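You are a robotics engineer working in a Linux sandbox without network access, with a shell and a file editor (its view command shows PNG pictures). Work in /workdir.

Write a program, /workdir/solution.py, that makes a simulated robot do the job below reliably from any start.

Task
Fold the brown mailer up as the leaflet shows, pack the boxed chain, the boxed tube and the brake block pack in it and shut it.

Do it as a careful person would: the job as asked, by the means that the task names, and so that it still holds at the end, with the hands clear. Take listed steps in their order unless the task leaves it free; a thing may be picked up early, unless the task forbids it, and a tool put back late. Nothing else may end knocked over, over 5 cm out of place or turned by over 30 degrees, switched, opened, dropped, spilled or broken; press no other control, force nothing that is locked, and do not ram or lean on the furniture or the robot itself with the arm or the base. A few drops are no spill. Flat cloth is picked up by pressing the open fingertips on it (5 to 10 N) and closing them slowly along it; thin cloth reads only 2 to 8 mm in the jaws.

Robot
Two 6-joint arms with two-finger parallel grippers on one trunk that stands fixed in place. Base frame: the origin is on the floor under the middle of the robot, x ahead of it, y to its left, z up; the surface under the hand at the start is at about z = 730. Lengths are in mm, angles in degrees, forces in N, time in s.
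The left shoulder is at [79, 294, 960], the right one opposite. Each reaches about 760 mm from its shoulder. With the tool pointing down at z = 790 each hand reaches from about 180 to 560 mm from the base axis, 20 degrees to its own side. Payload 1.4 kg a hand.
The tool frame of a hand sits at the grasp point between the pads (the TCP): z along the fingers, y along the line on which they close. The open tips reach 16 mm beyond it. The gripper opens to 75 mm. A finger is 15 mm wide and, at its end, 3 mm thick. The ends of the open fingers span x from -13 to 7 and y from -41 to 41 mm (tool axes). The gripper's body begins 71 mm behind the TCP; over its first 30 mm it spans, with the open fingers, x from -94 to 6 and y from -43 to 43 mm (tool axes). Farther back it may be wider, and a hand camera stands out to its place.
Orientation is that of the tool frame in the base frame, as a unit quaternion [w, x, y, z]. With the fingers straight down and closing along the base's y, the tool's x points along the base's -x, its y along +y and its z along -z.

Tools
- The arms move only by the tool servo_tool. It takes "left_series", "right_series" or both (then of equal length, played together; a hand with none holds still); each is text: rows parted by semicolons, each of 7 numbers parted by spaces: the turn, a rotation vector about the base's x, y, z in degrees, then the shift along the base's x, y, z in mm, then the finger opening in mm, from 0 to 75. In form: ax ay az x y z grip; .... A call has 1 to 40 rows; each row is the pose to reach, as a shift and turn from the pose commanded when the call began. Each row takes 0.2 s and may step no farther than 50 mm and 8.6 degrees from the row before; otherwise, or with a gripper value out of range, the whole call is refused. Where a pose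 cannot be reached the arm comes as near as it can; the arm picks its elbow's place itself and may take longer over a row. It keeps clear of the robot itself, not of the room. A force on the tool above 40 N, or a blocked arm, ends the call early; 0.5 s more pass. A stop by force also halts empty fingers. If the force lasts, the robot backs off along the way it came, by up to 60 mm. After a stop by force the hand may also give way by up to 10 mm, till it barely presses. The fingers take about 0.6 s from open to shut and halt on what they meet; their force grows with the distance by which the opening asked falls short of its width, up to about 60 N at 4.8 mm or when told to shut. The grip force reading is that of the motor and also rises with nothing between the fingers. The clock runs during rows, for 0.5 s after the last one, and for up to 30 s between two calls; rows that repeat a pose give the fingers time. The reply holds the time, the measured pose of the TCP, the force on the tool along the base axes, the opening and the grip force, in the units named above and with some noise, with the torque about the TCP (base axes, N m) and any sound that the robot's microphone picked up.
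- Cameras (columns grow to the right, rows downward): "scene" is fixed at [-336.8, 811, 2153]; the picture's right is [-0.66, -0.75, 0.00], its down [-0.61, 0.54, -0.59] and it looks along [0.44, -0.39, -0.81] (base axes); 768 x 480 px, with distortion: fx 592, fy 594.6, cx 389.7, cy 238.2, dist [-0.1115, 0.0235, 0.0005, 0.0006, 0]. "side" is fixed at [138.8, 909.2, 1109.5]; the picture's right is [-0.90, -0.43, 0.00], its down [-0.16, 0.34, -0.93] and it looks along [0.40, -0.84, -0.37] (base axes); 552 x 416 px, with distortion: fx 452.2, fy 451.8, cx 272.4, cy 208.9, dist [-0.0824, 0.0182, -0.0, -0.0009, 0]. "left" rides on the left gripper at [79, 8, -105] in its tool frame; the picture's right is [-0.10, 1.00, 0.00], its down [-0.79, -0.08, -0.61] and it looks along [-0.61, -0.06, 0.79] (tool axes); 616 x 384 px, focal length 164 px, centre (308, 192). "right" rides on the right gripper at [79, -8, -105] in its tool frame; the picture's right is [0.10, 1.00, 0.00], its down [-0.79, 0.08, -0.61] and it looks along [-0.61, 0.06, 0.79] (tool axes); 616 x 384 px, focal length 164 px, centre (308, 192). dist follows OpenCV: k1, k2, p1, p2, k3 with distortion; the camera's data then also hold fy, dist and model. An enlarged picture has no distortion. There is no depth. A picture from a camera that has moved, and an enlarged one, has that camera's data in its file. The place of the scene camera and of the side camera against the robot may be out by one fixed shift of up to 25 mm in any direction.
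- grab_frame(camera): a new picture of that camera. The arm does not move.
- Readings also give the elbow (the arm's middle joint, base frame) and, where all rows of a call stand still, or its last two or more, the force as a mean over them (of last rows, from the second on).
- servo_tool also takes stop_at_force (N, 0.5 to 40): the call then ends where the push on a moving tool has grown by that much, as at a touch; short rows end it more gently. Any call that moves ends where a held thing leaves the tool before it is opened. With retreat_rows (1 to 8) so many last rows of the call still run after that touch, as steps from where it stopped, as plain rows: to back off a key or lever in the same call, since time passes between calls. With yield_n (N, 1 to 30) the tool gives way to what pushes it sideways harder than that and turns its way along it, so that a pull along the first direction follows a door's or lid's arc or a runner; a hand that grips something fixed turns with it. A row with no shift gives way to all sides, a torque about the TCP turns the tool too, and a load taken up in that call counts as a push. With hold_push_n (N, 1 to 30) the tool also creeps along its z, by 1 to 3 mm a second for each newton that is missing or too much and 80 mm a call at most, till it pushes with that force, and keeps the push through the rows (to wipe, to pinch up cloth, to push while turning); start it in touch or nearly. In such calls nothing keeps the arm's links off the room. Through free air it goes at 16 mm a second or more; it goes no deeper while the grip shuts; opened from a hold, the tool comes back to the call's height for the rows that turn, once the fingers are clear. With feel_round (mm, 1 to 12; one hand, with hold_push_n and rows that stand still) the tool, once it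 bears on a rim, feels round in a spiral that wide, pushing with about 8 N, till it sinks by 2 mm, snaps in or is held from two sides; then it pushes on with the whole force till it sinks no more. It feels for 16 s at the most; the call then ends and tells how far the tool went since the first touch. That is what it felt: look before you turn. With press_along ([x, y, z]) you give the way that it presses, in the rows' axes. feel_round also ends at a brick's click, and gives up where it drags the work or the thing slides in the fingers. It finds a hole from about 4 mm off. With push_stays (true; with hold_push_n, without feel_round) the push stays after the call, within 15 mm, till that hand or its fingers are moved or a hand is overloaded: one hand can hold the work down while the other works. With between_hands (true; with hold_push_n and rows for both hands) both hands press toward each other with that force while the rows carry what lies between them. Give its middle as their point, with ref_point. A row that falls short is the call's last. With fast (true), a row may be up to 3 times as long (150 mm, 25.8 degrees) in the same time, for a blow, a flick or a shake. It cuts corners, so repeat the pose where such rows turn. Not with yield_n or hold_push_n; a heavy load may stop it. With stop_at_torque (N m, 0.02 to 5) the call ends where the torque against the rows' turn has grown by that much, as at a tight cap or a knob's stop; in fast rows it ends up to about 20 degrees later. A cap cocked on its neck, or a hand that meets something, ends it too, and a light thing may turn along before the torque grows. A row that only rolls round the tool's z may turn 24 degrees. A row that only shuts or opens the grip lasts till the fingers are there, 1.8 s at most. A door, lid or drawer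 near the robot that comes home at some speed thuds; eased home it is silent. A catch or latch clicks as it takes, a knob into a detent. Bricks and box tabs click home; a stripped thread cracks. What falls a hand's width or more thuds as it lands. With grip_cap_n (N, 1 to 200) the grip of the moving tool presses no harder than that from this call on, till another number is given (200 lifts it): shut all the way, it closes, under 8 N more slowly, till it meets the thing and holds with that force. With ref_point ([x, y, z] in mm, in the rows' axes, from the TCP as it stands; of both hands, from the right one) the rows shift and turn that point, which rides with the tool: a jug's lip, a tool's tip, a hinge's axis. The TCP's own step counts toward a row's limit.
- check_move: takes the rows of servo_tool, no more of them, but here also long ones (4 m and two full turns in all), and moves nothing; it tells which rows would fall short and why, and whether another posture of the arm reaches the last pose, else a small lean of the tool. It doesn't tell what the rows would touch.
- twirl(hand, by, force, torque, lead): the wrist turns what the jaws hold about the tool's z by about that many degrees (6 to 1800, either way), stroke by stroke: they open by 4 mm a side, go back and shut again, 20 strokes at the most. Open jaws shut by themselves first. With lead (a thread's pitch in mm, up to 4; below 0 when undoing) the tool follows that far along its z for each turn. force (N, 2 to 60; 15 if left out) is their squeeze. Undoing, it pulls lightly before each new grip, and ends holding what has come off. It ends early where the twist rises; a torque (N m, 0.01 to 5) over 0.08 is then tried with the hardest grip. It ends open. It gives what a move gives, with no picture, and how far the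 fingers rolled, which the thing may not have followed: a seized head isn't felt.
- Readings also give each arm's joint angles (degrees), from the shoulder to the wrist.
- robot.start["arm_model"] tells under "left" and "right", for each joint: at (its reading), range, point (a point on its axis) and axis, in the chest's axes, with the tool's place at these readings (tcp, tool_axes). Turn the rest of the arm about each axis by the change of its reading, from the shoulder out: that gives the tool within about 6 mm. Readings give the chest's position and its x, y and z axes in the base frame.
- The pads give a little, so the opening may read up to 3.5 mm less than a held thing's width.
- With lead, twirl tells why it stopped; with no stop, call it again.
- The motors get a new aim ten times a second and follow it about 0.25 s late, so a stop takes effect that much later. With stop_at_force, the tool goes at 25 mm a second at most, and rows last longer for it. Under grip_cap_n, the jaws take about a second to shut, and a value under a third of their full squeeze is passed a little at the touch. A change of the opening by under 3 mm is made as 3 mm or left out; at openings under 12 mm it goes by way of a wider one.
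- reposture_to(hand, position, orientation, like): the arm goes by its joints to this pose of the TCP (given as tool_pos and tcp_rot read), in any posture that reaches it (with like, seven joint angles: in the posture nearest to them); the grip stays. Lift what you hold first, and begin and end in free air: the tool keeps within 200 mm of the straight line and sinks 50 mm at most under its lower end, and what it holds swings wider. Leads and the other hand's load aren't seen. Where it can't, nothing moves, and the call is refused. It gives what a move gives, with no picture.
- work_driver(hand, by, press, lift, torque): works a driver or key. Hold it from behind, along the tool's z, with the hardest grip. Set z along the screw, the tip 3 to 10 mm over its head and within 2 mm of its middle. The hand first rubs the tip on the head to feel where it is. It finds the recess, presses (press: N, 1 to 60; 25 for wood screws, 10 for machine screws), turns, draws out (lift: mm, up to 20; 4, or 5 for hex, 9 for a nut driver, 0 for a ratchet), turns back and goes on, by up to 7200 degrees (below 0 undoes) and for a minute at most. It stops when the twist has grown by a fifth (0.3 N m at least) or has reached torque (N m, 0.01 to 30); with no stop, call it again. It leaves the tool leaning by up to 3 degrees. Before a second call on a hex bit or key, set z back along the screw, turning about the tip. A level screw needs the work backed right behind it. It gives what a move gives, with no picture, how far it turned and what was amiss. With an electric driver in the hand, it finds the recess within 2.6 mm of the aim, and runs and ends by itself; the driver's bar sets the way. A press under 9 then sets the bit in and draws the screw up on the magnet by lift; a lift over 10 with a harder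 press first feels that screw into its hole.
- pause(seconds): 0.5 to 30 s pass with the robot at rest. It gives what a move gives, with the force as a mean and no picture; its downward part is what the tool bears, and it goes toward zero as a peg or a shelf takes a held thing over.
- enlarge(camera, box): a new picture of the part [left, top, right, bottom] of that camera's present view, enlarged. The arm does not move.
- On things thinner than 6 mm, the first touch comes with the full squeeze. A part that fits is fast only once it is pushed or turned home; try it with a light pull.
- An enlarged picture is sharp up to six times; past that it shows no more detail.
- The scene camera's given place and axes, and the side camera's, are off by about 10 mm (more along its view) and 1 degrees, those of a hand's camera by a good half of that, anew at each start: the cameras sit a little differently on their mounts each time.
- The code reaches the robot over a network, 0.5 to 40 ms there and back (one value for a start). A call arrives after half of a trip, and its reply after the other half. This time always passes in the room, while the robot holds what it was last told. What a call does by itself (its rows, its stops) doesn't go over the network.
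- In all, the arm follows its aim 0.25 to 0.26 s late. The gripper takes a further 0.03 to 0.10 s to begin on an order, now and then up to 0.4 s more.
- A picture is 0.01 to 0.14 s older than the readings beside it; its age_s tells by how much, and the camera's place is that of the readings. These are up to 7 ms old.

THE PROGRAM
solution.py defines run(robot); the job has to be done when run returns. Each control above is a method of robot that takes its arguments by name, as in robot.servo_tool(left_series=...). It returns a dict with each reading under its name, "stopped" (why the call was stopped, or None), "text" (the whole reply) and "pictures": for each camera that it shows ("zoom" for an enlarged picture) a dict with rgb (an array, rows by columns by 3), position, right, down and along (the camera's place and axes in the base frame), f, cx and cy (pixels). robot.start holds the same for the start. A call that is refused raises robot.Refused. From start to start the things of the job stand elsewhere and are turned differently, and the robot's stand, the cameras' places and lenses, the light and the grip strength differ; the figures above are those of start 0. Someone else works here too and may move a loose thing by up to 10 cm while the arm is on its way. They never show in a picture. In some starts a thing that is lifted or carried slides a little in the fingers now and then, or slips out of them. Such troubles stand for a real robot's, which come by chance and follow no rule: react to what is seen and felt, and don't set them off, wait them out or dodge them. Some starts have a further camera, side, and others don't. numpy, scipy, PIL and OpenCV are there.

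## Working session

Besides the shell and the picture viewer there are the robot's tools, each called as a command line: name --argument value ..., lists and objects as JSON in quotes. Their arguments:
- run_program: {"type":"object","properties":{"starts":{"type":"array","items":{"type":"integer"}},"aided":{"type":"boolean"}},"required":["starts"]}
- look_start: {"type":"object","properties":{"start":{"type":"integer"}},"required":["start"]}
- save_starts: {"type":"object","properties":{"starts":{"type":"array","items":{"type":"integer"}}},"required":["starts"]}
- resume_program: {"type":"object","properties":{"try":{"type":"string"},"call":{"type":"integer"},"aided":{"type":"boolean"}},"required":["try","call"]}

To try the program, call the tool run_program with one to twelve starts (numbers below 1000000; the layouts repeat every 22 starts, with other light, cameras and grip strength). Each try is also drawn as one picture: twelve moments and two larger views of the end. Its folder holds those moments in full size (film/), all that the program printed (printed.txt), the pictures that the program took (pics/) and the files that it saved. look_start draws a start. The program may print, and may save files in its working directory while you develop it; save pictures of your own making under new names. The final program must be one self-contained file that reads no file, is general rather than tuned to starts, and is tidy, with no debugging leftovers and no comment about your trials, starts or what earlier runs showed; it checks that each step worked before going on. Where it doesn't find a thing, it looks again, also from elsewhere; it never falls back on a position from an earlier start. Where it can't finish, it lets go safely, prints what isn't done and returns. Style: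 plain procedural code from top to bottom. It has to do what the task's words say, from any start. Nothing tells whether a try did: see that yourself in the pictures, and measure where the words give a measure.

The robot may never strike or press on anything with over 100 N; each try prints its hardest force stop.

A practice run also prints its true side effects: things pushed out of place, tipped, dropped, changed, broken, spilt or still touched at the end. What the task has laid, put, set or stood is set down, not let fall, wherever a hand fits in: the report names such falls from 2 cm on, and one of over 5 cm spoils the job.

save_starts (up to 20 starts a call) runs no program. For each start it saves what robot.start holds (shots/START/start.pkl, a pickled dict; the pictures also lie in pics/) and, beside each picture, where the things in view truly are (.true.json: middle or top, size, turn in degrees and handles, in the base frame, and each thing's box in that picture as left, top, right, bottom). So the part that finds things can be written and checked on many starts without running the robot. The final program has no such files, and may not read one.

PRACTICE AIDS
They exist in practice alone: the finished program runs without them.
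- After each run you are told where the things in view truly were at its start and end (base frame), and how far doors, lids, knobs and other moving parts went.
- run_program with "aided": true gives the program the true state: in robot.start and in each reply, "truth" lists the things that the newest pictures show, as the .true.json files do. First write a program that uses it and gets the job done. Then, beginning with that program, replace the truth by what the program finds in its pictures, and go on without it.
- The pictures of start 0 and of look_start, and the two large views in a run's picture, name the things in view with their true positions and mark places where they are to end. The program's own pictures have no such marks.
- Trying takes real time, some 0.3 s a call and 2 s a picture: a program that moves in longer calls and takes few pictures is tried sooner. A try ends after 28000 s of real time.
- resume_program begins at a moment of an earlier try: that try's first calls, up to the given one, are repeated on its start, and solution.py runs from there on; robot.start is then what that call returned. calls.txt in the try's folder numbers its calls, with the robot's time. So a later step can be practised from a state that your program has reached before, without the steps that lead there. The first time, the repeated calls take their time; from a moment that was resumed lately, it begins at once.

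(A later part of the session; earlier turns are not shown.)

```bash
cd /workdir && cat src/g_walls.py src/h_pack.py
```

```text
# ---------------------------------------------------------------- putting the walls together with both hands
# A side rolls over the ears through these stages: the folds of its outer wall, top and inner wall,
# the inner finger's distance from the last crease, and the outer finger's from the mailer's middle.
ROLL = np.array([(90, 18, 17, 32, 135), (90, 54, 19, 36, 123), (90, 73, 17, 40, 116), (90, 90, 17, 44, 108),
                 (90, 90, 40, 47, 101), (90, 90, 60, 50, 100.5), (90, 90, 72, 52, 100.5), (90, 90, 82, 54, 100.5),
                 (90, 90, 88, 57, 100.5)])
SIGN = {LEFT: -1, RIGHT: 1}


def by_back_ear(side, wall, height, reach, tilt):
    """Holding a back ear by its faces, with the back wall at this angle."""
    v, z = vec(59, HALF_CARD) + height * vec(cos(wall), sin(wall)) + reach * vec(-sin(wall), cos(wall))
    return over(SIGN[side] * 95, v, z, tilt + wall)


def work_place():
    """Where both hands reach the mailer: its front toward the right arm, clear of other things and the table's edge."""
    points = apply(inv(box_frame()), footprint())

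    def spot(angle):
        return vec(60 + 565 * cos(angle), -300 + 565 * sin(angle), angle - 112)

    def margin(angle):
        B = on_table(*spot(angle))
        return min(free_space(apply(B, points[points[:, 2] < 50])), apply(B, [-95, 0, 0])[0] - S["edge"], 30)

    return spot(max(range(53, 58), key=lambda angle: margin(angle) - 2 * angle))


def stand_walls():
    """Raise the back wall, and hold it and the front wall upright with the left hand on their ears."""
    tilt = next((t for t in range(-20, -5, 3) if motors(LEFT, by_back_ear(LEFT, 0, 46, 64, t))[1] > 3), -5)
    angles = np.linspace(max(fold("back wall"), 0), 57 - tilt, 17)
    path = in_reach(LEFT, [by_back_ear(LEFT, a, 38, 35, tilt) for a in angles])
    need(len(path) > 13, "the back wall is out of reach")
    take(LEFT, path[0], 24, 32)
    move(LEFT, path, speed=80, rest=2)
    raised = angles[len(path) - 1]
    expect("back wall", raised, 6)
    expect("lid", 0, 4)
    glance(RIGHT, by_back_ear(RIGHT, raised, 34, 43, 31 - raised) @ frame([0, 0, -70]), 30)
    place(RIGHT, [by_back_ear(RIGHT, fold("back wall"), 34, 43, 31 - raised)])
    shut_on_card(RIGHT)
    release(LEFT, 24, 15)
    move(LEFT, [over(-95, 12, 95, 42), over(-95, -18, 100, 24)])
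    move(RIGHT, [pushing(RIGHT, by_back_ear(RIGHT, 88, 34, 43, 31 - raised), -f * UP) for f in (0, 8)], speed=60, rest=2)
    expect("back wall", 88, 4)
    glance(LEFT, aim(LEFT), 24)
    place(LEFT, [over(-95, 1, 22, 33)], grip=20)
    move(LEFT, [], grip=1.6, rest=3)
    holds(LEFT)
    move(LEFT, [pushing(LEFT, over(-95, 10, 6, 27), box_frame()[:3, :3] @ [0, 5, -12])], speed=25, rest=3)
    move(LEFT, [pushing(LEFT, pose(LEFT), -12 * UP)], rest=2)
    release(RIGHT, 20, 60)
    for name, angle in (("back wall", 90), ("front wall", 86), ("lid", -2)):
        expect(name, angle, 4)


def rolling(side, tilt, outer, top, inner, reach, outside):
    """One fingertip on the inner wall of a side that is folded so, and the other finger outside the mailer."""
    way = outer + top + inner
    point = vec(98.3, HALF_CARD)
    for length, a in ((61, outer), (6.7, outer + top), (59, way), (HALF_CARD, way - 90), (reach - 59, max(way, 103))):
        point += length * vec(cos(a), sin(a))
    u = point[0] + np.interp(way, [125, 160], [3, 0])
    width = np.clip(outside - u, 0, 66)
    return over(SIGN[side] * (u + width / 2), -22, point[1], tilt - np.interp(u, [160, 200], [0, 10])), width


def roll_side(side, tilt):
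    """Raise a side, wrap it over the ears and work its tabs into their slots."""
    s, clicks = SIGN[side], S["clicks"]
    glance(side, over(s * 80, -30, 125, tilt), 40)
    flat = [fold(side + part) for part in (" outer wall", " wall top", " inner wall")] + [40, 125]
    stages = np.vstack([np.linspace(flat, ROLL[0], 16)] + [np.linspace(a, b, 6)[1:] for a, b in zip(ROLL, ROLL[1:])])
    rows = [rolling(side, tilt, *stage) for stage in stages]
    outside = frame(12 * s * box_frame()[:3, 0]) @ rows[0][0]
    move(side, [frame(55 * UP) @ outside, outside], grip=0, rest=1)
    play(side, rows[:16] + rows[15:16])
    play(side, rows[16:36])
    play(side, rows[36:] + rows[-1:])
    move(side, [], grip=7, rest=1)
    for squeeze, v in ((10, -10), (14, -10), (18, -22), (14, 2), (0, 0)):
        move(side, [], grip=26, grip_cap_n=200, rest=1)
        if S["clicks"] >= clicks + 2 or not squeeze:
            break
        place(side, [over(s * 95, v, 36, tilt)])
        move(side, [], grip=0, grip_cap_n=squeeze, rest=1)
        with contextlib.suppress(RuntimeError):
            move(side, [over(s * 95, v, 14, tilt)], speed=20, rest=1)
    need(S["clicks"] > clicks, f"the {side} tabs do not click in")
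    for part, angle in ((" outer wall", 90), (" wall top", 81), (" inner wall", 98)):
        expect(side + part, angle, 1)
    for part in (" front ear", " back ear"):
        expect(side + part, 90, 0)


def to_work_place():
    bring_to(work_place(), 14)
    park(LEFT)
    loosen(RIGHT, (4, 4, 1))
    for view in ((60, -40, 150, 30), (0, -50, 130, 35)):
        look(RIGHT, [view], drift=(0.5, 0.5, 0.2))
    park(RIGHT)
    look(LEFT, drift=(0.5, 0.5, 0.2))


def join_walls():
    roll_side(RIGHT, 28)
    wall = over(95, 2, 9, 26)
    place(RIGHT, [wall], grip=26)
    move(RIGHT, [], grip=5, rest=1)
    holds(RIGHT)
    move(RIGHT, [pushing(RIGHT, wall, -12 * UP)], rest=2)
    release(LEFT, 14, 70)
    roll_side(LEFT, 22)
    release(LEFT, 30, 80)
    release(RIGHT, 30, 80)
    park(RIGHT)
    for name, angle in (("back wall", 89), ("front wall", 87), ("lid", 0)):
        expect(name, angle, 3)
    look(LEFT, FROM_FRONT)
# ---------------------------------------------------------------- packing with the right hand
# A carton's frame sits in the middle of its underside, with x along its length.
CHAIN, TUBE, BRAKES = "boxed chain", "boxed tube", "brake block pack"
CARTONS = {CHAIN: vec(88, 52, 20), TUBE: vec(92, 44, 32), BRAKES: vec(74, 36, 18)}
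BOARD = 9.0
ROUND = np.array([cos(np.arange(0, 360, 6)), sin(np.arange(0, 360, 6))])


def corners(T, size):
    return apply(T, np.array(list(product((-0.5, 0.5), (-0.5, 0.5), (0, 1)))) * size)


def over_table(picture, patch):
    """Where over the table a patch of a picture lies."""
    C = camera(picture)
    ray = C[:3, :3] @ vec(*((patch.min(0) + patch.max(0)) / 2 - [picture["cx"], picture["cy"]]), picture["f"])
    return (C[:3, 3] + ray * (TABLE + 20 - C[2, 3]) / min(ray[2], -0.01))[:2]


def patches(picture, name):
    """The outlines of the largest patches of a carton's colour."""
    r, g, b = np.moveaxis(np.log(cv2.blur(picture["rgb"].astype(np.float32), (3, 3)) + 15), 2, 0)
    tint = {CHAIN: (g - b) * (r - g < 0.5), TUBE: b - r, BRAKES: (r - g) * (r - g > g - b)}[name]
    tint = tint - max(np.percentile(tint, 60), 0.12)

    def solid(mask):
        closed = cv2.morphologyEx(np.uint8(mask), cv2.MORPH_CLOSE, np.ones((5, 5)))
        return cv2.morphologyEx(closed, cv2.MORPH_OPEN, np.ones((3, 3)))

    count, labels = cv2.connectedComponents(solid(tint > 0.24))
    vivid = np.flatnonzero(np.bincount(labels[tint > 0.42], minlength=count)[1:] > 60) + 1
    cores = [solid((labels == i) & (tint > 0.33 * np.percentile(tint[labels == i], 90))) for i in vivid]
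    hulls = sorted((cv2.convexHull(cv2.findNonZero(core))[:, 0] for core in cores if core.any()), key=cv2.contourArea)
    return [hull for hull in hulls if (np.abs(over_table(picture, hull) - [480, -80]) < [340, 480]).all()][-2:]


def fit_carton(picture, patch, T, size, spread):
    """Shift and turn a carton, within these spreads, till its outline fits a patch; tells what share is amiss."""
    C, extent, fingers = camera(picture), (patch @ ROUND).max(0) + 1, np.float32(finger_shadow(picture, S["x"]))

    def moved(z):
        return T @ frame((z * spread)[:3], from_rotvec((z * spread)[3:]))

    def overhang(z):
        return (project(picture, C, corners(moved(z), size)) @ ROUND).max(0) - extent

    def misses(z):
        miss = overhang(z) / 3
        return np.r_[np.where(miss > 0, np.sqrt(np.log1p(miss ** 2)) * np.maximum(shown, 0.1), miss), z]

    z, shown = np.zeros(6), 1
    for _ in range(2):
        fit = least_squares(misses, z, max_nfev=30)
        z, points = fit.x, corners(moved(fit.x), size)
        pixels = project(picture, C, points)
        shown = (~hidden(points, C[:3, 3], panel_frames()) & (sample(fingers, pixels) == 0))[(pixels @ ROUND).argmax(0)]
    return np.quantile(np.abs(overhang(z)), max(0.75 * shown.mean(), 0.3)) / extent.mean(), fit.cost, moved(z)


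def support(picture, T, size):
    """The height of what a carton lies on: the mailer, the grey board or the table."""
    if (np.abs(apply(inv(box_frame()), T[:3, 3])[:2]) < [90, 57]).all():
        return TABLE + 2 * HALF_CARD
    ring = apply(T, np.c_[ROUND.T / np.abs(ROUND).max(0)[:, None] * (size[:2] / 2 + 7), np.zeros(ROUND.shape[1])])
    wood = brown_parts(picture).astype(np.float32)
    for patch in patches(picture, CHAIN) + patches(picture, BRAKES):
        cv2.fillConvexPoly(wood, patch, 0)
    wood = sample(cv2.erode(wood, np.ones((7, 7))), project(picture, camera(picture), ring))
    return TABLE + BOARD * ((wood > 0.5).mean() < 0.2)


def spot_carton(picture, name):
    """Note where a carton lies, flat or on its side, if the picture shows it."""
    finds = []
    for patch in patches(picture, name):
        x, y = over_table(picture, patch)
        fits = [(*fit_carton(picture, patch, frame(6 * UP) @ on_table(x, y, yaw), size, vec(30, 30, 3, 0, 0, 60)), size)
                for size in (CARTONS[name], CARTONS[name][[0, 2, 1]]) for yaw in (0, 60, 120)]
        finds.append(min(fits, key=lambda fit: fit[1] * (1.6 if fit[3][2] > fit[3][1] else 1)))
    amiss, _, T, size = min(finds, key=lambda fit: fit[0], default=[1] * 4)
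    if amiss > 0.13:
        return False
    T[2, 3] = support(picture, T, size)
    fits = [fit_carton(picture, patch, T, size, vec(10, 10, 0, 0, 0, 10)) for patch in patches(picture, name)]
    S[name] = min(fits, key=lambda fit: fit[1])[2], size
    return True


def look_for(name):
    """Find a carton: where it was last seen, or else wherever it may lie."""
    places = [(430, -240), (600, -150), (300, -280), (500, -400), (400, -30), box_frame()[:2, 3]]
    for x, y in ([S[name][0][:2, 3]] if name in S else []) + places:
        tilt = np.interp(np.hypot(x - 60, y + 300), [300, 600], [0, 25])
        travel(RIGHT, facing(RIGHT, vec(x, y, TABLE), 290, tilt), 110, 75, rest=2)
        picture = photo(RIGHT)
        if name in [each for each in CARTONS if (each == name or each not in S) and spot_carton(picture, each)]:
            return
    raise RuntimeError(f"the {name} is not to be seen")


def hand_turn(tilt, lean):
    return turn([1, 0, 0], lean) @ turn([0, 1, 0], -tilt) @ DOWN


def best_hold(holds, opening, height):
    """The first of these poses that the hand reaches, also from above, and in which it is clear of the mailer."""
    holds = np.array(holds)
    room = np.minimum(motors(RIGHT, holds)[1], motors(RIGHT, frame(height * UP) @ holds)[1])
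    need(room.max() > 3, "the place is out of reach")
    return max(holds[room > 3][:60], key=lambda T: min(clearance([frame(z * UP) @ T for z in (0, 7, 14, 21)], opening), 4))


def plan_grip(name):
    """A grip across a carton, tilted as the mailer will need it, that leans sideways no more than it must."""
    T, (_, width, height) = S[name]
    choices = sorted(product((0, 180), (28, 22, 34, 16, 40, 46, 8), range(-30, 31, 3), (0, -12, 12)),
                     key=lambda c: abs(c[2]) + 0.3 * abs(c[1] - 28) + 0.3 * abs(c[3]))
    return best_hold([T @ frame([along, 0, max(height - 14, 4 + width / 2 * sin(abs(lean)), 6)], turn(UP, end) @ hand_turn(tilt, lean))
                      for end, tilt, lean, along in choices], width + 8, 40)


def lean_of(T):
    return np.degrees(np.arcsin(T[2, 1]))


def in_mailer(name):
    """A carton's corners in the mailer's frame."""
    return apply(inv(box_frame()), corners(*S[name]))


def inside(name):
    return (np.abs(in_mailer(name).mean(0)[:2]) < [90, 57]).all()


def pick(name):
    """Take a carton and lift it; tells where it sits in the hand."""
    for _ in range(4):
        before, G = S[name][0], plan_grip(name)
        travel(RIGHT, in_reach(RIGHT, [frame(z * UP) @ G for z in (40, 60, 80)])[-1], 85, 75, rest=2)
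        if not spot_carton(photo(RIGHT), name):
            look_for(name)
        elif np.linalg.norm((S[name][0] - before)[:3, 3]) < 15:
            break
    (T, size), G = S[name], plan_grip(name)
    slant = sin(abs(lean_of(G)))
    opening = size[1] + (9 if inside(name) else 18)
    above = frame((opening - size[1]) / 2 * slant * UP) @ G
    move(RIGHT, [frame((aim(RIGHT) - G)[2, 3] * UP) @ G], grip=opening, rest=1)
    place(RIGHT, [above], speed=80)
    move(RIGHT, [G], grip=0, grip_cap_n=14, rest=6)
    need(abs(S[RIGHT]["width"] - size[1]) < 7 and S[RIGHT]["squeeze"] > 5, f"the fingers missed the {name}")
    holds(RIGHT)
    held = inv(pose(RIGHT)) @ T
    held[1, 3] -= apply(held, [0, 0, size[2] / 2])[1]
    move(RIGHT, [frame(40 * UP) @ G], speed=60)
    return held


def slot(name, side):
    """How far from the mailer's middle a carton is to lie: the chain in the middle, the others beside it."""
    if name == CHAIN:
        return -3 * side
    s = side if name == TUBE else -side
    return s * min((min((s * in_mailer(CHAIN)[:, 0]).max(), 35) + 84) / 2, 79 - S[name][1][1] / 2)


def put(name, held, u):
    """Set a held carton down in the mailer, at this distance from its middle."""
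    size = S[name][1]

    def setting(tilt, lean):
        R = hand_turn(tilt, lean)
        along = R @ held[:3, 0]
        T = frame(0, turn(UP, 90 - np.degrees(np.arctan(along[1] / along[0]))) @ R)
        points = corners(T @ held, size)
        return box_frame() @ frame(vec(u, 3, 2 * HALF_CARD) - [*points.mean(0)[:2], min(points[:, 2].min(), -4)]) @ T

    def plan():
        ways = sorted(product(range(18, 44, 2), range(-20, 21, 2)), key=lambda way: -(hand_turn(*way) @ held[:3, 2])[2])
        return best_hold([setting(*way) for way in ways], size[1] + 6, 72)

    above = frame(72 * UP - 8 * box_frame()[:3, 1])
    travel(RIGHT, above @ plan(), 55, rest=2)
    picture = photo(RIGHT, [98, 50, 518, 312])
    loosen("box", (4, 4, 2))
    fit_mailer(picture)
    fits = [fit_carton(picture, patch, pose(RIGHT) @ held, size, vec(8, 1, 4, 5, 8, 2)) for patch in patches(picture, name)]
    need(fits and S[RIGHT]["width"] > size[1] - 7, f"the {name} has slipped out")
    held = inv(pose(RIGHT)) @ min(fits, key=lambda fit: fit[1])[2]
    T = plan()
    place(RIGHT, [above @ T, frame(8 * UP) @ T], speed=70)
    S[RIGHT]["holding"] = False
    move(RIGHT, [frame(-9 * UP) @ aim(RIGHT)], speed=30, rest=1)
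    move(RIGHT, [T], grip=S[RIGHT]["width"] + 7, grip_cap_n=200, rest=2)
    S[name] = T @ held, size
    move(RIGHT, [frame(30 * UP) @ T, above @ T], speed=70)


def lies_well(name):
    """Whether a carton lies in the mailer, clear of where the lid's flaps come down."""
    points = in_mailer(name)
    return np.abs(points[:, 0]).max() < 82 and -51 < points[:, 1].min() < 20


def pack():
    park(LEFT)
    for name in CARTONS:
        if name not in S:
            look_for(name)
    side = 1 if lean_of(plan_grip(TUBE)) > lean_of(plan_grip(BRAKES)) - 1 else -1
    for _ in range(10):
        name = next((name for name in CARTONS if not lies_well(name)), None)
        if not name:
            break
        try:
            put(name, pick(name), slot(name, side))
        except RuntimeError as trouble:
            print(f"{name}: {trouble}")
            back_off(RIGHT)
        picture = look(RIGHT, [(0, -20, 125, 22), (0, -5, 110, 28), (0, -30, 130, 30)], drift=(3, 3, 1))
        for each in CARTONS:
            if (each == name or inside(each)) and not spot_carton(picture, each):
                look_for(each)
    need(all(inside(name) for name in CARTONS), "not all cartons are in the mailer")
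    park(RIGHT)
```

```bash
cd /workdir && cat src/i_lid.py src/j_run.py src/z_dev.py; cat tools/build.py; ls tools exp
```

```text
# ---------------------------------------------------------------- shutting the lid with the left hand
SHUTTING_PLACE = vec(426, 145, -113)


def lid_frame(angle):
    """On the lid's hinge: z leads along the lid, y out of its top."""
    return box_frame() @ frame([0, 59, 62.5], turn([1, 0, 0], angle))


def by_wing(s, angle, tilt):
    """Holding a wing of the upright lid by its faces, from above and outside."""
    wing = lid_frame(0) @ frame([s * 87.4, 0, 71], turn(UP, -s * angle))
    return wing @ frame([s * 38, 0, 0], axes([-s * sin(tilt), 0, -cos(tilt)], [s, 0, 0]))


def tuck_frame(angle, u=0.0):
    return lid_frame(0) @ frame([u, 0, 114.3], turn([1, 0, 0], angle))


def by_tuck(angle):
    """Holding the upright lid's tuck flap by its faces."""
    return tuck_frame(angle) @ frame([0, 0, 32], axes(-UP, [1, 0, 0]))


def one_finger(point, lean, width, force):
    """A row with the front fingertip at a point, exerting a force; with a width below 0, the rear one."""
    T = frame(point, over(0, 0, 0, lean, 0, 90)[:3, :3]) @ frame([0, -width / 2, 0])
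    return pushing(LEFT, T, force, [0, width / 2, 0]), abs(width)


def astride_tuck(angle, reach, lean, spare, force):
    """One fingertip on the tuck flap, pushing toward the lid's hinge, and the other behind the upright lid."""
    point = apply(tuck_frame(angle, 25), [0, HALF_CARD, reach])
    width = min((reach * sin(angle) + HALF_CARD * (1 - cos(angle))) / cos(lean) + spare, 75)
    return one_finger(point, lean, width, force * unit(apply(lid_frame(0), [25, 0, 0]) - point))


def on_lid(angle, back, lean, width, force):
    """The rear fingertip on the lid, this far behind its front edge."""
    lid = lid_frame(angle)
    return one_finger(apply(lid, [15, HALF_CARD, 114.3 - back]), lean, -width, -force * lid[:3, 1])


def go_through(row, stages, steps, **options):
    rows = [row(*stage) for a, b in zip(stages, stages[1:]) for stage in [*np.linspace(a, b, steps + 1)[1:], b, b]]
    play(LEFT, rows, **options)


def turn_wing(side, top):
    name, s = side + " lid wing", SIGN[side]
    angles = np.linspace(max(fold(name), 28), top, 16)
    tilt = next((t for t in (68, 64, 60) if motors(LEFT, [by_wing(s, a, t) @ frame([0, 0, -25]) for a in angles])[1].min() > 4), 56)
    path = in_reach(LEFT, [by_wing(s, a, tilt) for a in angles])
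    need(path, "the wing is out of reach")
    take(LEFT, path[0], 56 if fold(name) < 50 else 34, 34)
    move(LEFT, path, speed=50, rest=2)
    wait(12)
    move(LEFT, [by_wing(s, a, tilt) for a in np.linspace(angles[len(path) - 1], 93, 6)], rest=1)
    release(LEFT, 20, 40)
    pivot = lid_frame(0) @ frame([s * 87.4, 0, 0])
    expect_moved(pivot @ frame(0, turn(UP, -s * 6)) @ inv(pivot), [6, 6, 4])
    expect(name, KEPT * (top - 10), 8)
    expect("lid", None, 4)


def turn_tuck():
    T = by_tuck(max(fold("tuck flap"), 12))
    travel(LEFT, T @ frame([0, -10, -34]), 110, 50)
    place(LEFT, [T @ frame([0, -8, 0])])
    move(LEFT, [T], grip=20, rest=1)
    shut_on_card(LEFT)
    move(LEFT, in_reach(LEFT, [by_tuck(a) for a in np.linspace(max(fold("tuck flap"), 12), 76, 16)]), speed=50, rest=2)
    wait(8)
    move(LEFT, [by_tuck(a) for a in (64, 56, 47)], rest=1)
    release(LEFT, 24, 40)
    expect("tuck flap", 44, 6)
    expect("lid", None, 4)


def squeeze_tuck(top):
    stages = [(min(fold("tuck flap"), 75), 36, 10, 20, 0), (80, 36, 8, 12, 3), (115, 37, 4, 4, 4), (top, 38, 0, 0, 4)]
    T, width = astride_tuck(*stages[0])
    travel(LEFT, frame(20 * UP) @ T, 200, width)
    place(LEFT, [T])
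    go_through(astride_tuck, stages, 8)
    wait(12)
    go_through(astride_tuck, [stages[-1], (115, 38, 2, 6, 2), (60, 38, 2, 18, 0)], 5)
    expect("tuck flap", KEPT * top, 6)
    expect("lid", None, 4)


def bend_lid():
    stages = [(-4, 12, 2, 75, 0), (20, 14, 12, 75, 1.5), (45, 16, 20, 75, 2), (66, 18, 20, 75, 2)]
    travel(LEFT, on_lid(-5, -10, 2, 75, 0)[0], 200, 75)
    go_through(on_lid, stages[:1] + stages, 8, grip_cap_n=10)
    wait(8)
    go_through(on_lid, [stages[-1], (33, 16, 20, 75, 0)], 4)
    move(LEFT, [frame(80 * UP) @ aim(LEFT)], grip_cap_n=200)
    expect("lid", 36, 6)
    expect("tuck flap", None, 4)


def tuck_in():
    """Lower the lid with one finger, while the other steers the tuck flap in behind the front wall."""
    now = min(fold("lid"), 48)
    stages = [(now - 5, 33, 10, 75, 0), (now, 34, 10, 75, 1), (50, 35, 19, 75, 3), (50, 35, 19, 40, 3), (60, 35, 29, 40, 3),
              (69, 35, 38, 40, 3), (71, 35, 24, 46, 3), (73, 35, 15, 62, 3), (80, 35, 5, 70, 3), (90, 35, 5, 70, 5)]
    travel(LEFT, on_lid(now - 8, 0, 10, 75, 0)[0], 160, 75)
    place(LEFT, [on_lid(*stages[0])[0]])
    go_through(on_lid, stages[:6], 6, grip_cap_n=10)
    go_through(on_lid, stages[5:], 5)
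    for _ in range(7):
        if S[LEFT]["force"][2] < 12:
            move(LEFT, [frame(-2.5 * UP) @ aim(LEFT)], rest=2)
    wait(10)
    move(LEFT, [frame(z * UP) @ pose(LEFT) for z in (0, 60)], speed=50, grip_cap_n=200)
    expect("lid", 88, 6)
    expect("tuck flap", 90, 4)


def crease_lid():
    look(LEFT, FROM_FRONT)
    bring_to(SHUTTING_PLACE, 16, FROM_FRONT, lift=0, opening=18)
    for side in HANDS:
        wing = side + " lid wing"
        for top in (158, 161, 164, 164):
            if fold(wing) < 87:
                bring_to(SHUTTING_PLACE, 24, FROM_FRONT, lift=0, opening=18)
                work_fold(wing, 87, lambda attempt: turn_wing(side, top), 1, FROM_FRONT)
        need(fold(wing) > 80, f"the {wing} springs back")
    bring_to(SHUTTING_PLACE, 24, FROM_FRONT, lift=0, opening=18)
    need(work_fold("tuck flap", 34, lambda attempt: turn_tuck(), 3, FROM_FRONT), "the tuck flap does not bend")
    work_fold("tuck flap", 80, lambda attempt: squeeze_tuck(150 + 3 * attempt), 3, FROM_FRONT)


def shut_lid():
    need(work_fold("lid", 20, lambda attempt: bend_lid(), 3, FROM_FRONT), "the lid does not bend")
    need(work_fold("lid", 85, lambda attempt: tuck_in(), 3, FROM_FRONT), "the lid does not stay shut")
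# ---------------------------------------------------------------- the job
STEPS = (("find the blank", survey),
         ("crease the front wall and its ears", crease_front),
         ("crease the sides and the back ears", crease_sides),
         ("bring the blank between the hands", to_work_place),
         ("stand the front and back walls up", stand_walls),
         ("lock the sides", join_walls),
         ("pack the cartons", pack),
         ("fold the lid's flaps", crease_lid),
         ("shut the lid", shut_lid))


def run(robot):
    begin(robot)
    for i, (_, step) in enumerate(STEPS):
        try:
            step()
        except (RuntimeError, robot.Refused) as trouble:
            print(f"Stopped: {trouble}. Not done: {'; '.join(what for what, _ in STEPS[i:])}.")
            for hand in HANDS:
                back_off(hand)
            break
    for hand in HANDS:
        with contextlib.suppress(RuntimeError):
            park(hand)


# ---------------------------------------------------------------- dev helpers
import pickle, time, traceback, sys, warnings
from PIL import Image
warnings.simplefilter('ignore')
np.set_printoptions(precision=1, suppress=True, linewidth=200)
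DEV = dict(n=0, calls=[], truth={}, t0=time.time(), simt=0, base=0, said={}, merits=[], k=0, states={})
L, R = HANDS
ab = lambda k: ''.join(w[0] for w in k.split()).upper() if k != 'lid' else 'LID'
I_ = lambda a: ','.join(str(round(x)) for x in a)
ncall = lambda: DEV['base'] + len(DEV['calls'])


def log(*a, file='log.txt'):
    for name in {file, 'trace.txt'}:
        with open(name, "a") as f: f.write(f"[{ncall()} {DEV['simt']:.0f}s] " + ' '.join(map(str, a)) + '\n')


def print(*a): log('PRINT', *a)


def remember():
    DEV['states'][ncall()] = pickle.dumps((ncall(), {k: v for k, v in S.items() if k not in ('robot', 'free')}))


def where():
    names = [f.name for f in traceback.extract_stack() if f.filename.endswith('solution.py')]
    return '>'.join([n for n in names if n not in ('run', 'main', 'call', 'where', 'play', 'move', '<lambda>', 'work_fold', 'fit_mailer', 'wrapped', '<genexpr>')][-2:])


def st(t, h=L, file='log.txt'):
    M = box_frame(); T = inv(M) @ pose(h); now = angles().split(); old = DEV['said']; key = lambda a: a.split('=')[0] if '=' in a else 'M'
    new = [a for a in now if old.get(key(a)) != a]; old.update({key(a): a for a in now})
    log(t, h[0], '@' + I_(T[:3, 3]), 'z' + I_(np.degrees(np.arcsin(T[:2, 2]))), 'F' + I_(S[h]['force'] @ M[:3, :3]), f"w{S[h]['width']} g{S[h]['squeeze']:.0f}", *new, file=file)


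class Spy:
    def __init__(self, robot):
        self.r = robot; self.start = robot.start; self.Refused = robot.Refused
        self.keep("start", {}, robot.start); DEV['calls'].clear()
        DEV['cams'] = dict(robot.start.get('pictures', {}))
    def keep(self, name, kw, r):
        for t in r.get("truth", []): DEV["truth"][t["name"].replace("brown mailer ", "")] = dict(t, call=len(DEV['calls']) + 1)
        DEV['simt'] = r.get('time', DEV['simt'])
        DEV['last'] = r
        DEV["calls"].append((name, kw, {k: v for k, v in r.items() if k not in ("pictures", "text")}))
        if r.get('stopped'): log('STOPPED', where(), r['stopped'])
        for k in r:
            if not (k.startswith(('left_', 'right_', 'chest')) or 'joints allow' in k or k in ('stopped', 'text', 'time', 'truth', 'pictures', 'taken', 'arm_model', 'stops so far') or k.startswith('stopped in')) and name not in ('check_move', 'enlarge', 'start', 'grab_frame'): log('NOTE', k, r[k])
    def __getattr__(self, name):
        def call(**kw):
            remember()
            r = getattr(self.r, name)(**kw); self.keep(name, kw, r)
            if name in ('servo_tool', 'pause'):
                DEV['hand'] = R if 'right_series' in kw else L if 'left_series' in kw else DEV.get('hand', L)
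                c = S['clicks']; note(r); S['clicks'] = c; st(where(), DEV['hand'], 'trace.txt')
            return r
        return call


def dev_proj(p, X):
    d = np.array(X) - p['position']
    x = d @ p['right'] / (d @ p['along']); y = d @ p['down'] / (d @ p['along'])
    k = p.get('dist', [0] * 5); r2 = x * x + y * y; s = 1 + k[0] * r2 + k[1] * r2 * r2
    return np.array([p['cx'] + p['f'] * x * s, p['cy'] + p.get('fy', p['f']) * y * s]), d @ p['along']


def snap(name, X=(0, 0, 40), half=150, cam='side'):
    if cam not in DEV['cams']:
        DEV['cams'][cam] = S['robot'].grab_frame(camera=cam)['pictures'][cam]
    p = DEV['cams'][cam]; c, d = dev_proj(p, apply(box_frame(), X)); H, W = p['rgb'].shape[:2]
    h = min(half * p['f'] / d, H / 2 - 1); w = h * W / H
    c = np.clip(c, [w, h], [W - w, H - h])
    z = S['robot'].enlarge(camera=cam, box=[int(c[0] - w), int(c[1] - h), int(c[0] + w), int(c[1] + h)])
    Image.fromarray(z['pictures']['zoom']['rgb']).save(f"s{DEV['n']:02d}_{name}.png"); DEV['n'] += 1


def true_box():
    m = DEV['truth']['brown mailer']
    return frame([m['centre'][0], m['centre'][1], TABLE], turn(UP, m['yaw']))


def angles():
    n = len(DEV['calls']); m = DEV['truth'].get('brown mailer')
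    if not m: return ''
    return f"M{m['centre'][0]:.0f},{m['centre'][1]:.0f},{m['yaw']:.0f}{',t%d' % m['tilt'] if m.get('tilt') else ''}{'' if m['call']>=n else '?'} " + ' '.join(f"{ab(k)}={t['now']:.0f}" for k, t in sorted(DEV['truth'].items()) if 'now' in t and t['call'] >= n and (abs(t['now']) > 1.5 or ab(k) in DEV['said']))


def dev_merit(p, im, x, w, m, inner=merit):
    v = inner(p, im, x, w, m); DEV['merits'].append(f'{m.sum():.0f}/{len(m)}:{v:.2f}'); return v
merit = dev_merit


def dev_fit(p, *a, inner=fit_mailer):
    x0, d0 = S['x'].copy(), S['doubt'].copy(); DEV['merits'].clear(); ok = inner(p, *a); T = DEV['truth']; n = len(DEV['calls'])
    if not p.get('kept'):
        p['kept'] = 1; q = dict(p, rgb=cv2.imencode('.png', p['rgb'])[1])
        pickle.dump(dict(p=q, x=x0, doubt=d0, truth=T, chain=S[p['hand']]['chain'], call=n, args=a), open(f"look{ncall():04d}.pkl", 'wb'))
    m = T.get('brown mailer'); err = S['x'][30:33] - ([*m['centre'][:2], m['yaw']] if m else 0); err[2] = (err[2] + 180) % 360 - 180
    changed = [f"{ab(k)}={fold(k):.0f}" for k, v in zip(FOLDS, DEV.get('folds', np.zeros(16))) if abs(fold(k) - v) > 1.5]; DEV['folds'] = S['x'][33:49].copy()
    bad = [f"!{ab(k)}{fold(k):.0f}/{T[k]['now']:.0f}" for k in FOLDS if k in T and T[k]['call'] >= n - 1 and abs(T[k]['now'] - fold(k)) > 5]
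    log('fit', where().replace('>dev_fit', ''), p['hand'][0], 'ok' if ok else 'FAILED', *DEV['merits'], ('err' if m else 'at') + I_(err), *changed, *bad)
    return ok
fit_mailer = dev_fit


def mark(name):
    log('MARK', name, 'real', round(time.time() - DEV['t0']), angles())
    pickle.dump((ncall(), {k: v for k, v in S.items() if k != 'robot'}), open(f'mark_{name}.pkl', 'wb'))


def resume(robot):
    import base64, zlib
    n, state = pickle.loads(zlib.decompress(base64.b64decode(RESUME)))
    S.clear(); S.update(state); S['robot'] = robot; DEV['base'] = n; c = S['clicks']; note(robot.start); S['clicks'] = c


def overlay(picture, x=None):
    x = S['x'] if x is None else x
    im = picture['rgb'].astype(np.float32); im = np.clip(im * 150 / np.median(im[:200, :, 0]), 0, 255).astype(np.uint8)
    C = camera(picture, x); X = line_points(x, LINE_ENDS); hid = hidden(X.mean(1), C[:3, 3], panel_frames(x))
    for p in project(picture, C, X)[~hid]:
        if abs(p).max() > 3000: continue
        a, b = p[0] * .75 + p[1] * .25, p[0] * .25 + p[1] * .75
        cv2.line(im, tuple((a * 16).round().astype(int).tolist()), tuple((b * 16).round().astype(int).tolist()), (0, 255, 255), 1, cv2.LINE_AA, 4)
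    return im


def main(robot):
    resume(robot) if RESUME_AT else begin(robot)
    for name in STAGES.split(','):
        globals()[name](); mark(name)
        if name == 'survey':
            log('edge', S['edge'], S['x'][:15], S['x'][15:30]); Image.fromarray(np.clip(S['free'][::-1, ::-1] * 3, 0, 255).astype(np.uint8)).save('map.png')


def run(robot):
    spy = Spy(robot)
    try:
        main(spy)
    except Exception:
        log('FAIL ' + ' | '.join(l.strip() for l in traceback.format_exc().splitlines()[5:] if not set(l) <= set(' ~^') and 'File' not in l)[-400:])
    finally:
        pickle.dump(DEV['calls'], open('calls.pkl', 'wb'))
        remember(); pickle.dump((DEV['states'], S.get('free')), open('states.pkl', 'wb'))
        log('real time', round(time.time() - DEV['t0']))


def handsnap(hand, name, box=(231, 125, 385, 221)):
    Image.fromarray(photo(hand, list(box))['rgb'][::-1, ::-1]).save(f"s{DEV['n']:02d}_{name}.png"); DEV['n'] += 1


def dev_spot(p, name, inner=spot_carton):
    ok = inner(p, name); t = DEV['truth'].get(name); n = len(DEV['calls'])
    if 'robot' in S and hasattr(S['robot'], 'keep'):
        if not p.get('kept'):
            p['kept'] = 1; pickle.dump(dict(p=dict(p, rgb=cv2.imencode('.png', p['rgb'])[1]), x=S['x'], doubt=S['doubt'], truth=DEV['truth'], chain=S[R]['chain'], call=n), open(f"look{ncall():04d}.pkl", 'wb'))
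        txt = ''
        if ok:
            T = S[name][0]; txt = ('in' + I_(in_mailer(name).mean(0)[:2]) if inside(name) else 'at' + I_(T[:3, 3])) + (' SIDE' if S[name][1][2] > S[name][1][1] else '')
            if t and t['call'] >= n - 1:
                txt += ' err' + I_(corners(*S[name]).mean(0) - t['centre']) + f",{(rotvec(T[:3, :3])[2] - t['yaw'] + 90) % 180 - 90:.0f}"
                if inside(name): txt += ' true' + I_(apply(inv(true_box()), t['centre'])[:2])
        log('spot', name.split()[-1], txt if ok else 'FAILED')
    return ok
spot_carton = dev_spot


def after():
    park(L); wait(5); log('END', angles())
import sys,glob,base64,zlib,pickle
parts=sorted(glob.glob('/workdir/src/*.py'))+[a for a in sys.argv[1:] if a.endswith('.py')]
txt='\n\n'.join(open(p).read() for p in parts)
res=None
for a in sys.argv[1:]:
    if '=' in a: txt+='\n'+a+'\n'
    elif ':' in a:
        run,name=a.split(':'); run,_,st=run.partition('_'); d=glob.glob(f'/workdir/runs/{int(run):03d}_start{st or "*"}')[0]
        if name.isdigit():
            states,free=pickle.load(open(f'{d}/states.pkl','rb')); n,s=pickle.loads(states[int(name)]); s['free']=free; b=pickle.dumps((n,s))
        else: b=open(f'{d}/mark_{name}.pkl','rb').read()
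        res=name
        txt+='\nRESUME=%r\n'%base64.b64encode(zlib.compress(b))
        print('resume',d.split('/')[-1],pickle.loads(b)[0])
    elif not a.endswith('.py'): txt+='\nSTAGES=%r\n'%a
txt+='\nRESUME_AT=%r\n'%res
open('/workdir/solution.py','w').write(txt)
compile(txt,'solution.py','exec')
exp:
common.py
e10.py
e11.py
e12.py
e13.py
e14.py
e15.py
e16.py
e17.py
e18.py
e19.py
e20.py
e21.py
e22.py
e23.py
e24.py
e25.py
e26.py
e27.py
e28.py
e29.py
e30.py
e31.py
e32.py
e33.py
e34.py
e35.py
e36.py
e37.py
e38.py
e39.py
e40.py
f1.py
p1.py
t1.py
x1.py

tools:
build.py
d1.py
dry.py
drylib.py
ed.py
ev.py
f1.py
f2.py
f3.py
f4.py
g.sh
g1.py
g2.py
g3.py
g4.py
g5.py
gap.py
geo.py
j.py
l.sh
last.sh
lay.py
lib.py
model.py
mont.py
o.py
o2.py
o3.py
pin.py
rect.py
show.py
t1.py
t10.py
t2.py
t3.py
t4.py
t5.py
t6.py
t7.py
t8.py
t9.py
tr.sh
```

```bash
cd /workdir && cat tools/ed.py tools/o.py tools/pin.py tools/g.sh tools/tr.sh tools/d1.py tools/drylib.py; ls runs | tail -12; ls runs/088_start2 | head -20; nproc; free -g
```

```text
import re
def sub(f,a,b,n=1):
    p='/workdir/src/'+f+'.py'; s=open(p).read(); assert s.count(a)>=1,(f,a); assert n!=1 or s.count(a)==1,('many',a); open(p,'w').write(s.replace(a,b))
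def put(f,txt,after=None):
    """replace (or add) top-level functions"""
    p='/workdir/src/'+f+'.py'; s=open(p).read().rstrip('\n')+'\n\n\n'
    for body in re.split(r'\n\n\n(?=def )',txt.strip('\n')):
        name=re.match(r'def (\w+)',body)[1]; m=re.search(rf'^def {name}\(.*?\n\n\n',s,re.S|re.M)
        if m: s=s[:m.start()]+body+'\n\n\n'+s[m.end():]
        elif after: m=re.search(rf'^def {after}\(.*?\n\n\n',s,re.S|re.M); s=s[:m.end()]+body+'\n\n\n'+s[m.end():]
        else: s+=body+'\n\n\n'
        after=name
    open(p,'w').write(s.rstrip('\n')+'\n')
def drop(f,*names):
    p='/workdir/src/'+f+'.py'; s=open(p).read().rstrip('\n')+'\n\n\n'
    for name in names:
        s,n=re.subn(rf'^def {name}\(.*?\n\n\n','',s,count=1,flags=re.S|re.M); assert n,name
    open(p,'w').write(s.rstrip('\n')+'\n')
# o.py RUN_start call...: picture with the prior (x) of a look, and with true folds
exec(open('/workdir/tools/lib.py').read())
def load_look(run,n):
    r,s=run.split('_'); d=glob.glob(f'/workdir/runs/{int(r):03d}_start{s}')[0]; k=pickle.load(open(f'{d}/look{int(n):04d}.pkl','rb'))
    load(f'{run}:{n}'); p=k['p']; p['rgb']=cv2.imdecode(p['rgb'],1); return p,k
if __name__=='__main__':
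    ims=[]
    for n in sys.argv[2:]:
        p,k=load_look(sys.argv[1],n); ims.append(overlay(p))
    if len(ims)%2: ims.append(ims[0]*0)
    Image.fromarray(np.vstack([np.hstack(ims[i:i+2]) for i in range(0,len(ims),2)])).save('/workdir/v/a.png')
import re,glob,sys
for g in sys.argv[1:]:
  for d in sorted(glob.glob(f'/workdir/runs/{g}')):
    out=[];cur=None
    for l in open(d+'/trace.txt'):
        m=re.match(r'\[(\d+) \d+s\] (\S+) l @(\S+) z(\S+) F(\S+) w(\S+) g(\S+)(.*)',l)
        if not m: continue
        if m[2]=='pinch>travel': cur=[]; out.append(cur)
        if 'pinch' in m[2] and cur is not None: cur.append(m)
    print(d[-11:])
    for c in out:
        if len(c)<7: continue
        P=lambda m:[int(x) for x in m[3].split(',')]; ear=P(c[2])[1]>0; i=0 if ear else 1; s=1 if P(c[2])[i]>0 else -1
        if ear and '-e' not in sys.argv: continue
        ang=[a for m in c[5:] for a in re.findall(r'(?:FW|BE)=(\d+)',m[8])]
        print(' ',c[0][1],'E' if ear else 'F','pos',[s*P(m)[i] for m in c[2:6]],'lean',[-s*int(m[4].split(',')[i]) for m in c[2:6]],'Fz',[int(m[5].split(',')[2]) for m in c[3:-1]],'w',[round(float(m[6])) for m in c[5:-1]],'>',*ang)
#!/bin/bash
# g.sh RUN[_start] [-a]: log without good fits; montage of snaps
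r=${1%%_*}; s=${1#*_}; [ "$s" = "$1" ] && s='*'
for d in /workdir/runs/$(printf %03d $r)_start$s; do echo "== ${d##*/}"
if [ "$2" = -a ]; then grep -v "fit calibrate.* ok" $d/log.txt; else grep -v "fit .* ok\|left the tool\|\] edge" $d/log.txt; fi | sed 's/ fit//; s/globals()\[name\](); mark(name) | //; s/; the commanded pose is now the measured one//' | cut -c1-${W:-170}
ls $d/s[0-9][0-9]_*.png >/dev/null 2>&1 && python3 /workdir/tools/mont.py /workdir/v/a.png ${C:-3} ${P:-450} $d/s[0-9][0-9]_*.png; done; true
#!/bin/bash
# tr.sh RUN_start from to
r=${1%%_*}; s=${1#*_}
awk -v a=$2 -v b=$3 '{n=substr($1,2)+0; if(n>=a&&n<=b) print}' /workdir/runs/$(printf %03d $r)_start$s/trace.txt | sed 's/ [0-9]*s\] / /; s/^\[//; s/>dev_fit//; s/ (the readings are from after the stop)//' | grep -v "NOTE stopped\|PRINT.*stopped" | cut -c1-${W:-150}
exec(open('/workdir/tools/drylib.py').read())
GAPS='-g' in sys.argv
play0=play
def play(h,P,**o):
    play0(h,P,**o)
    if h==R and P[-1][1]==0 and ('pick' in where() or 'put' in where()): S[h]['width']=S[DEV['name']][1][1]
def patches(p,n): return [0]
def fit_carton(p,patch,T,size,spread): return 0,0,T
em0=expect_moved
def expect_moved(*a): em0(*a); S['x'][30:33]+=rng.normal(size=3)*[6,6,2]
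pick0=pick
def pick(n): DEV['name']=n; return pick0(n)
for n in [int(a) for a in sys.argv[1:] if a.isdigit()] or range(20):
    begin(FakeRobot(n)); TT=truth_of(n); m=TT['brown mailer']; S['edge']=EDGE_X[n]; DEV['rows']=0
    rng=np.random.default_rng(n)
    for k in (0,15): S['x'][k:k+6]=rng.normal(size=6)*[1,.5,.7,2,1,2]
    def fit_mailer(*a):
        if len(a)>2 and a[2]>200: expect('box',[*m['centre'][:2],m['yaw']],1)
        return True
    def spot_carton(p,k):
        if k not in S: S[k]=frame(9*UP)@on_table(*TT[k]['centre'][:2],TT[k]['yaw']),CARTONS[k]
        return True
    try:
        for f in 'survey crease_front crease_sides to_work_place stand_walls join_walls pack crease_lid shut_lid'.split(): globals()[f]()
    except RuntimeError as e: print(f,e)
    print(n,round(DEV['rows']*.2),tight(1))
# dry run: perfect tracking, no pictures; ROOM collects min joint room per primitive
exec(open('/workdir/tools/lib.py').read())
exec(open('/workdir/tools/model.py').read().replace('def check(','def mcheck(').replace('def save(','def msave('))
ROOM={}; GAPS=False
def where():
    names=[f.name for f in traceback.extract_stack() if '/src/' in f.filename]
    return '>'.join([n for n in names if n not in ('run','main','play','move','<lambda>','work_fold','place','raise_flap','bring_to')][1:3])
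def play(h,P,**o):
    w=where(); q,room=motors(h,[T for T,_ in P]); ROOM[w]=min(ROOM.get(w,99),round(room.min())); DEV['rows']=DEV.get('rows',0)+len(P)+2.5
    if GAPS:
        cs=[mcheck({h:P[j],other(h):(aim(other(h)),S[other(h)]['grip'])}) for j in sorted(set(list(range(0,len(P),5))+[len(P)-1]))]
        ROOM['GAP '+w]=min(ROOM.get('GAP '+w,99),min(int(c.split('GAP')[1]) for c in cs)-18)
        if any('PLATE' in c for c in cs): ROOM['PLATE '+w]=0
    S[h].update(sent=q[-1],joints=q[-1],grip=P[-1][1],width=68 if o.get('grip_cap_n')==10 and 'pinch' in w else max(P[-1][1],2.2))
def fit_mailer(*a): return True
def photo(h,box=None): return dict(hand=h)
def scan_fold(*a): pass
def see_fingertips(h): return True
def need(done,what):
    if not done and "missed" not in what: raise RuntimeError(what)
def wait(t): DEV['rows']=DEV.get('rows',0)+5*t
EDGE_X=[x-38 for x in [240,353,165,335,270,270,220,265,208,235,235,230,230,268,200,240,240,255,205,185]]
def map_table(p): S['free']=np.full((len(MAP_X),len(MAP_Y)),99.)
def tight(n=6):
    r={k:v for k,v in ROOM.items() if v<n}; ROOM.clear(); return r
import builtins; print=builtins.print
085_start3
085_start8
086_start0
086_start18
086_start2
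086_start3
087_start3
088_start0
088_start1
088_start11
088_start14
088_start2
calls.pkl
calls.txt
film.png
log.txt
look0005.pkl
look0007.pkl
look0009.pkl
look0012.pkl
look0014.pkl
look0016.pkl
look0018.pkl
look0020.pkl
look0022.pkl
look0024.pkl
look0027.pkl
look0029.pkl
look0032.pkl
look0034.pkl
look0036.pkl
look0038.pkl
2
               total        used        free      shared  buff/cache   available
Mem:               3           0           2           0           1           3
Swap:              0           0           0
```

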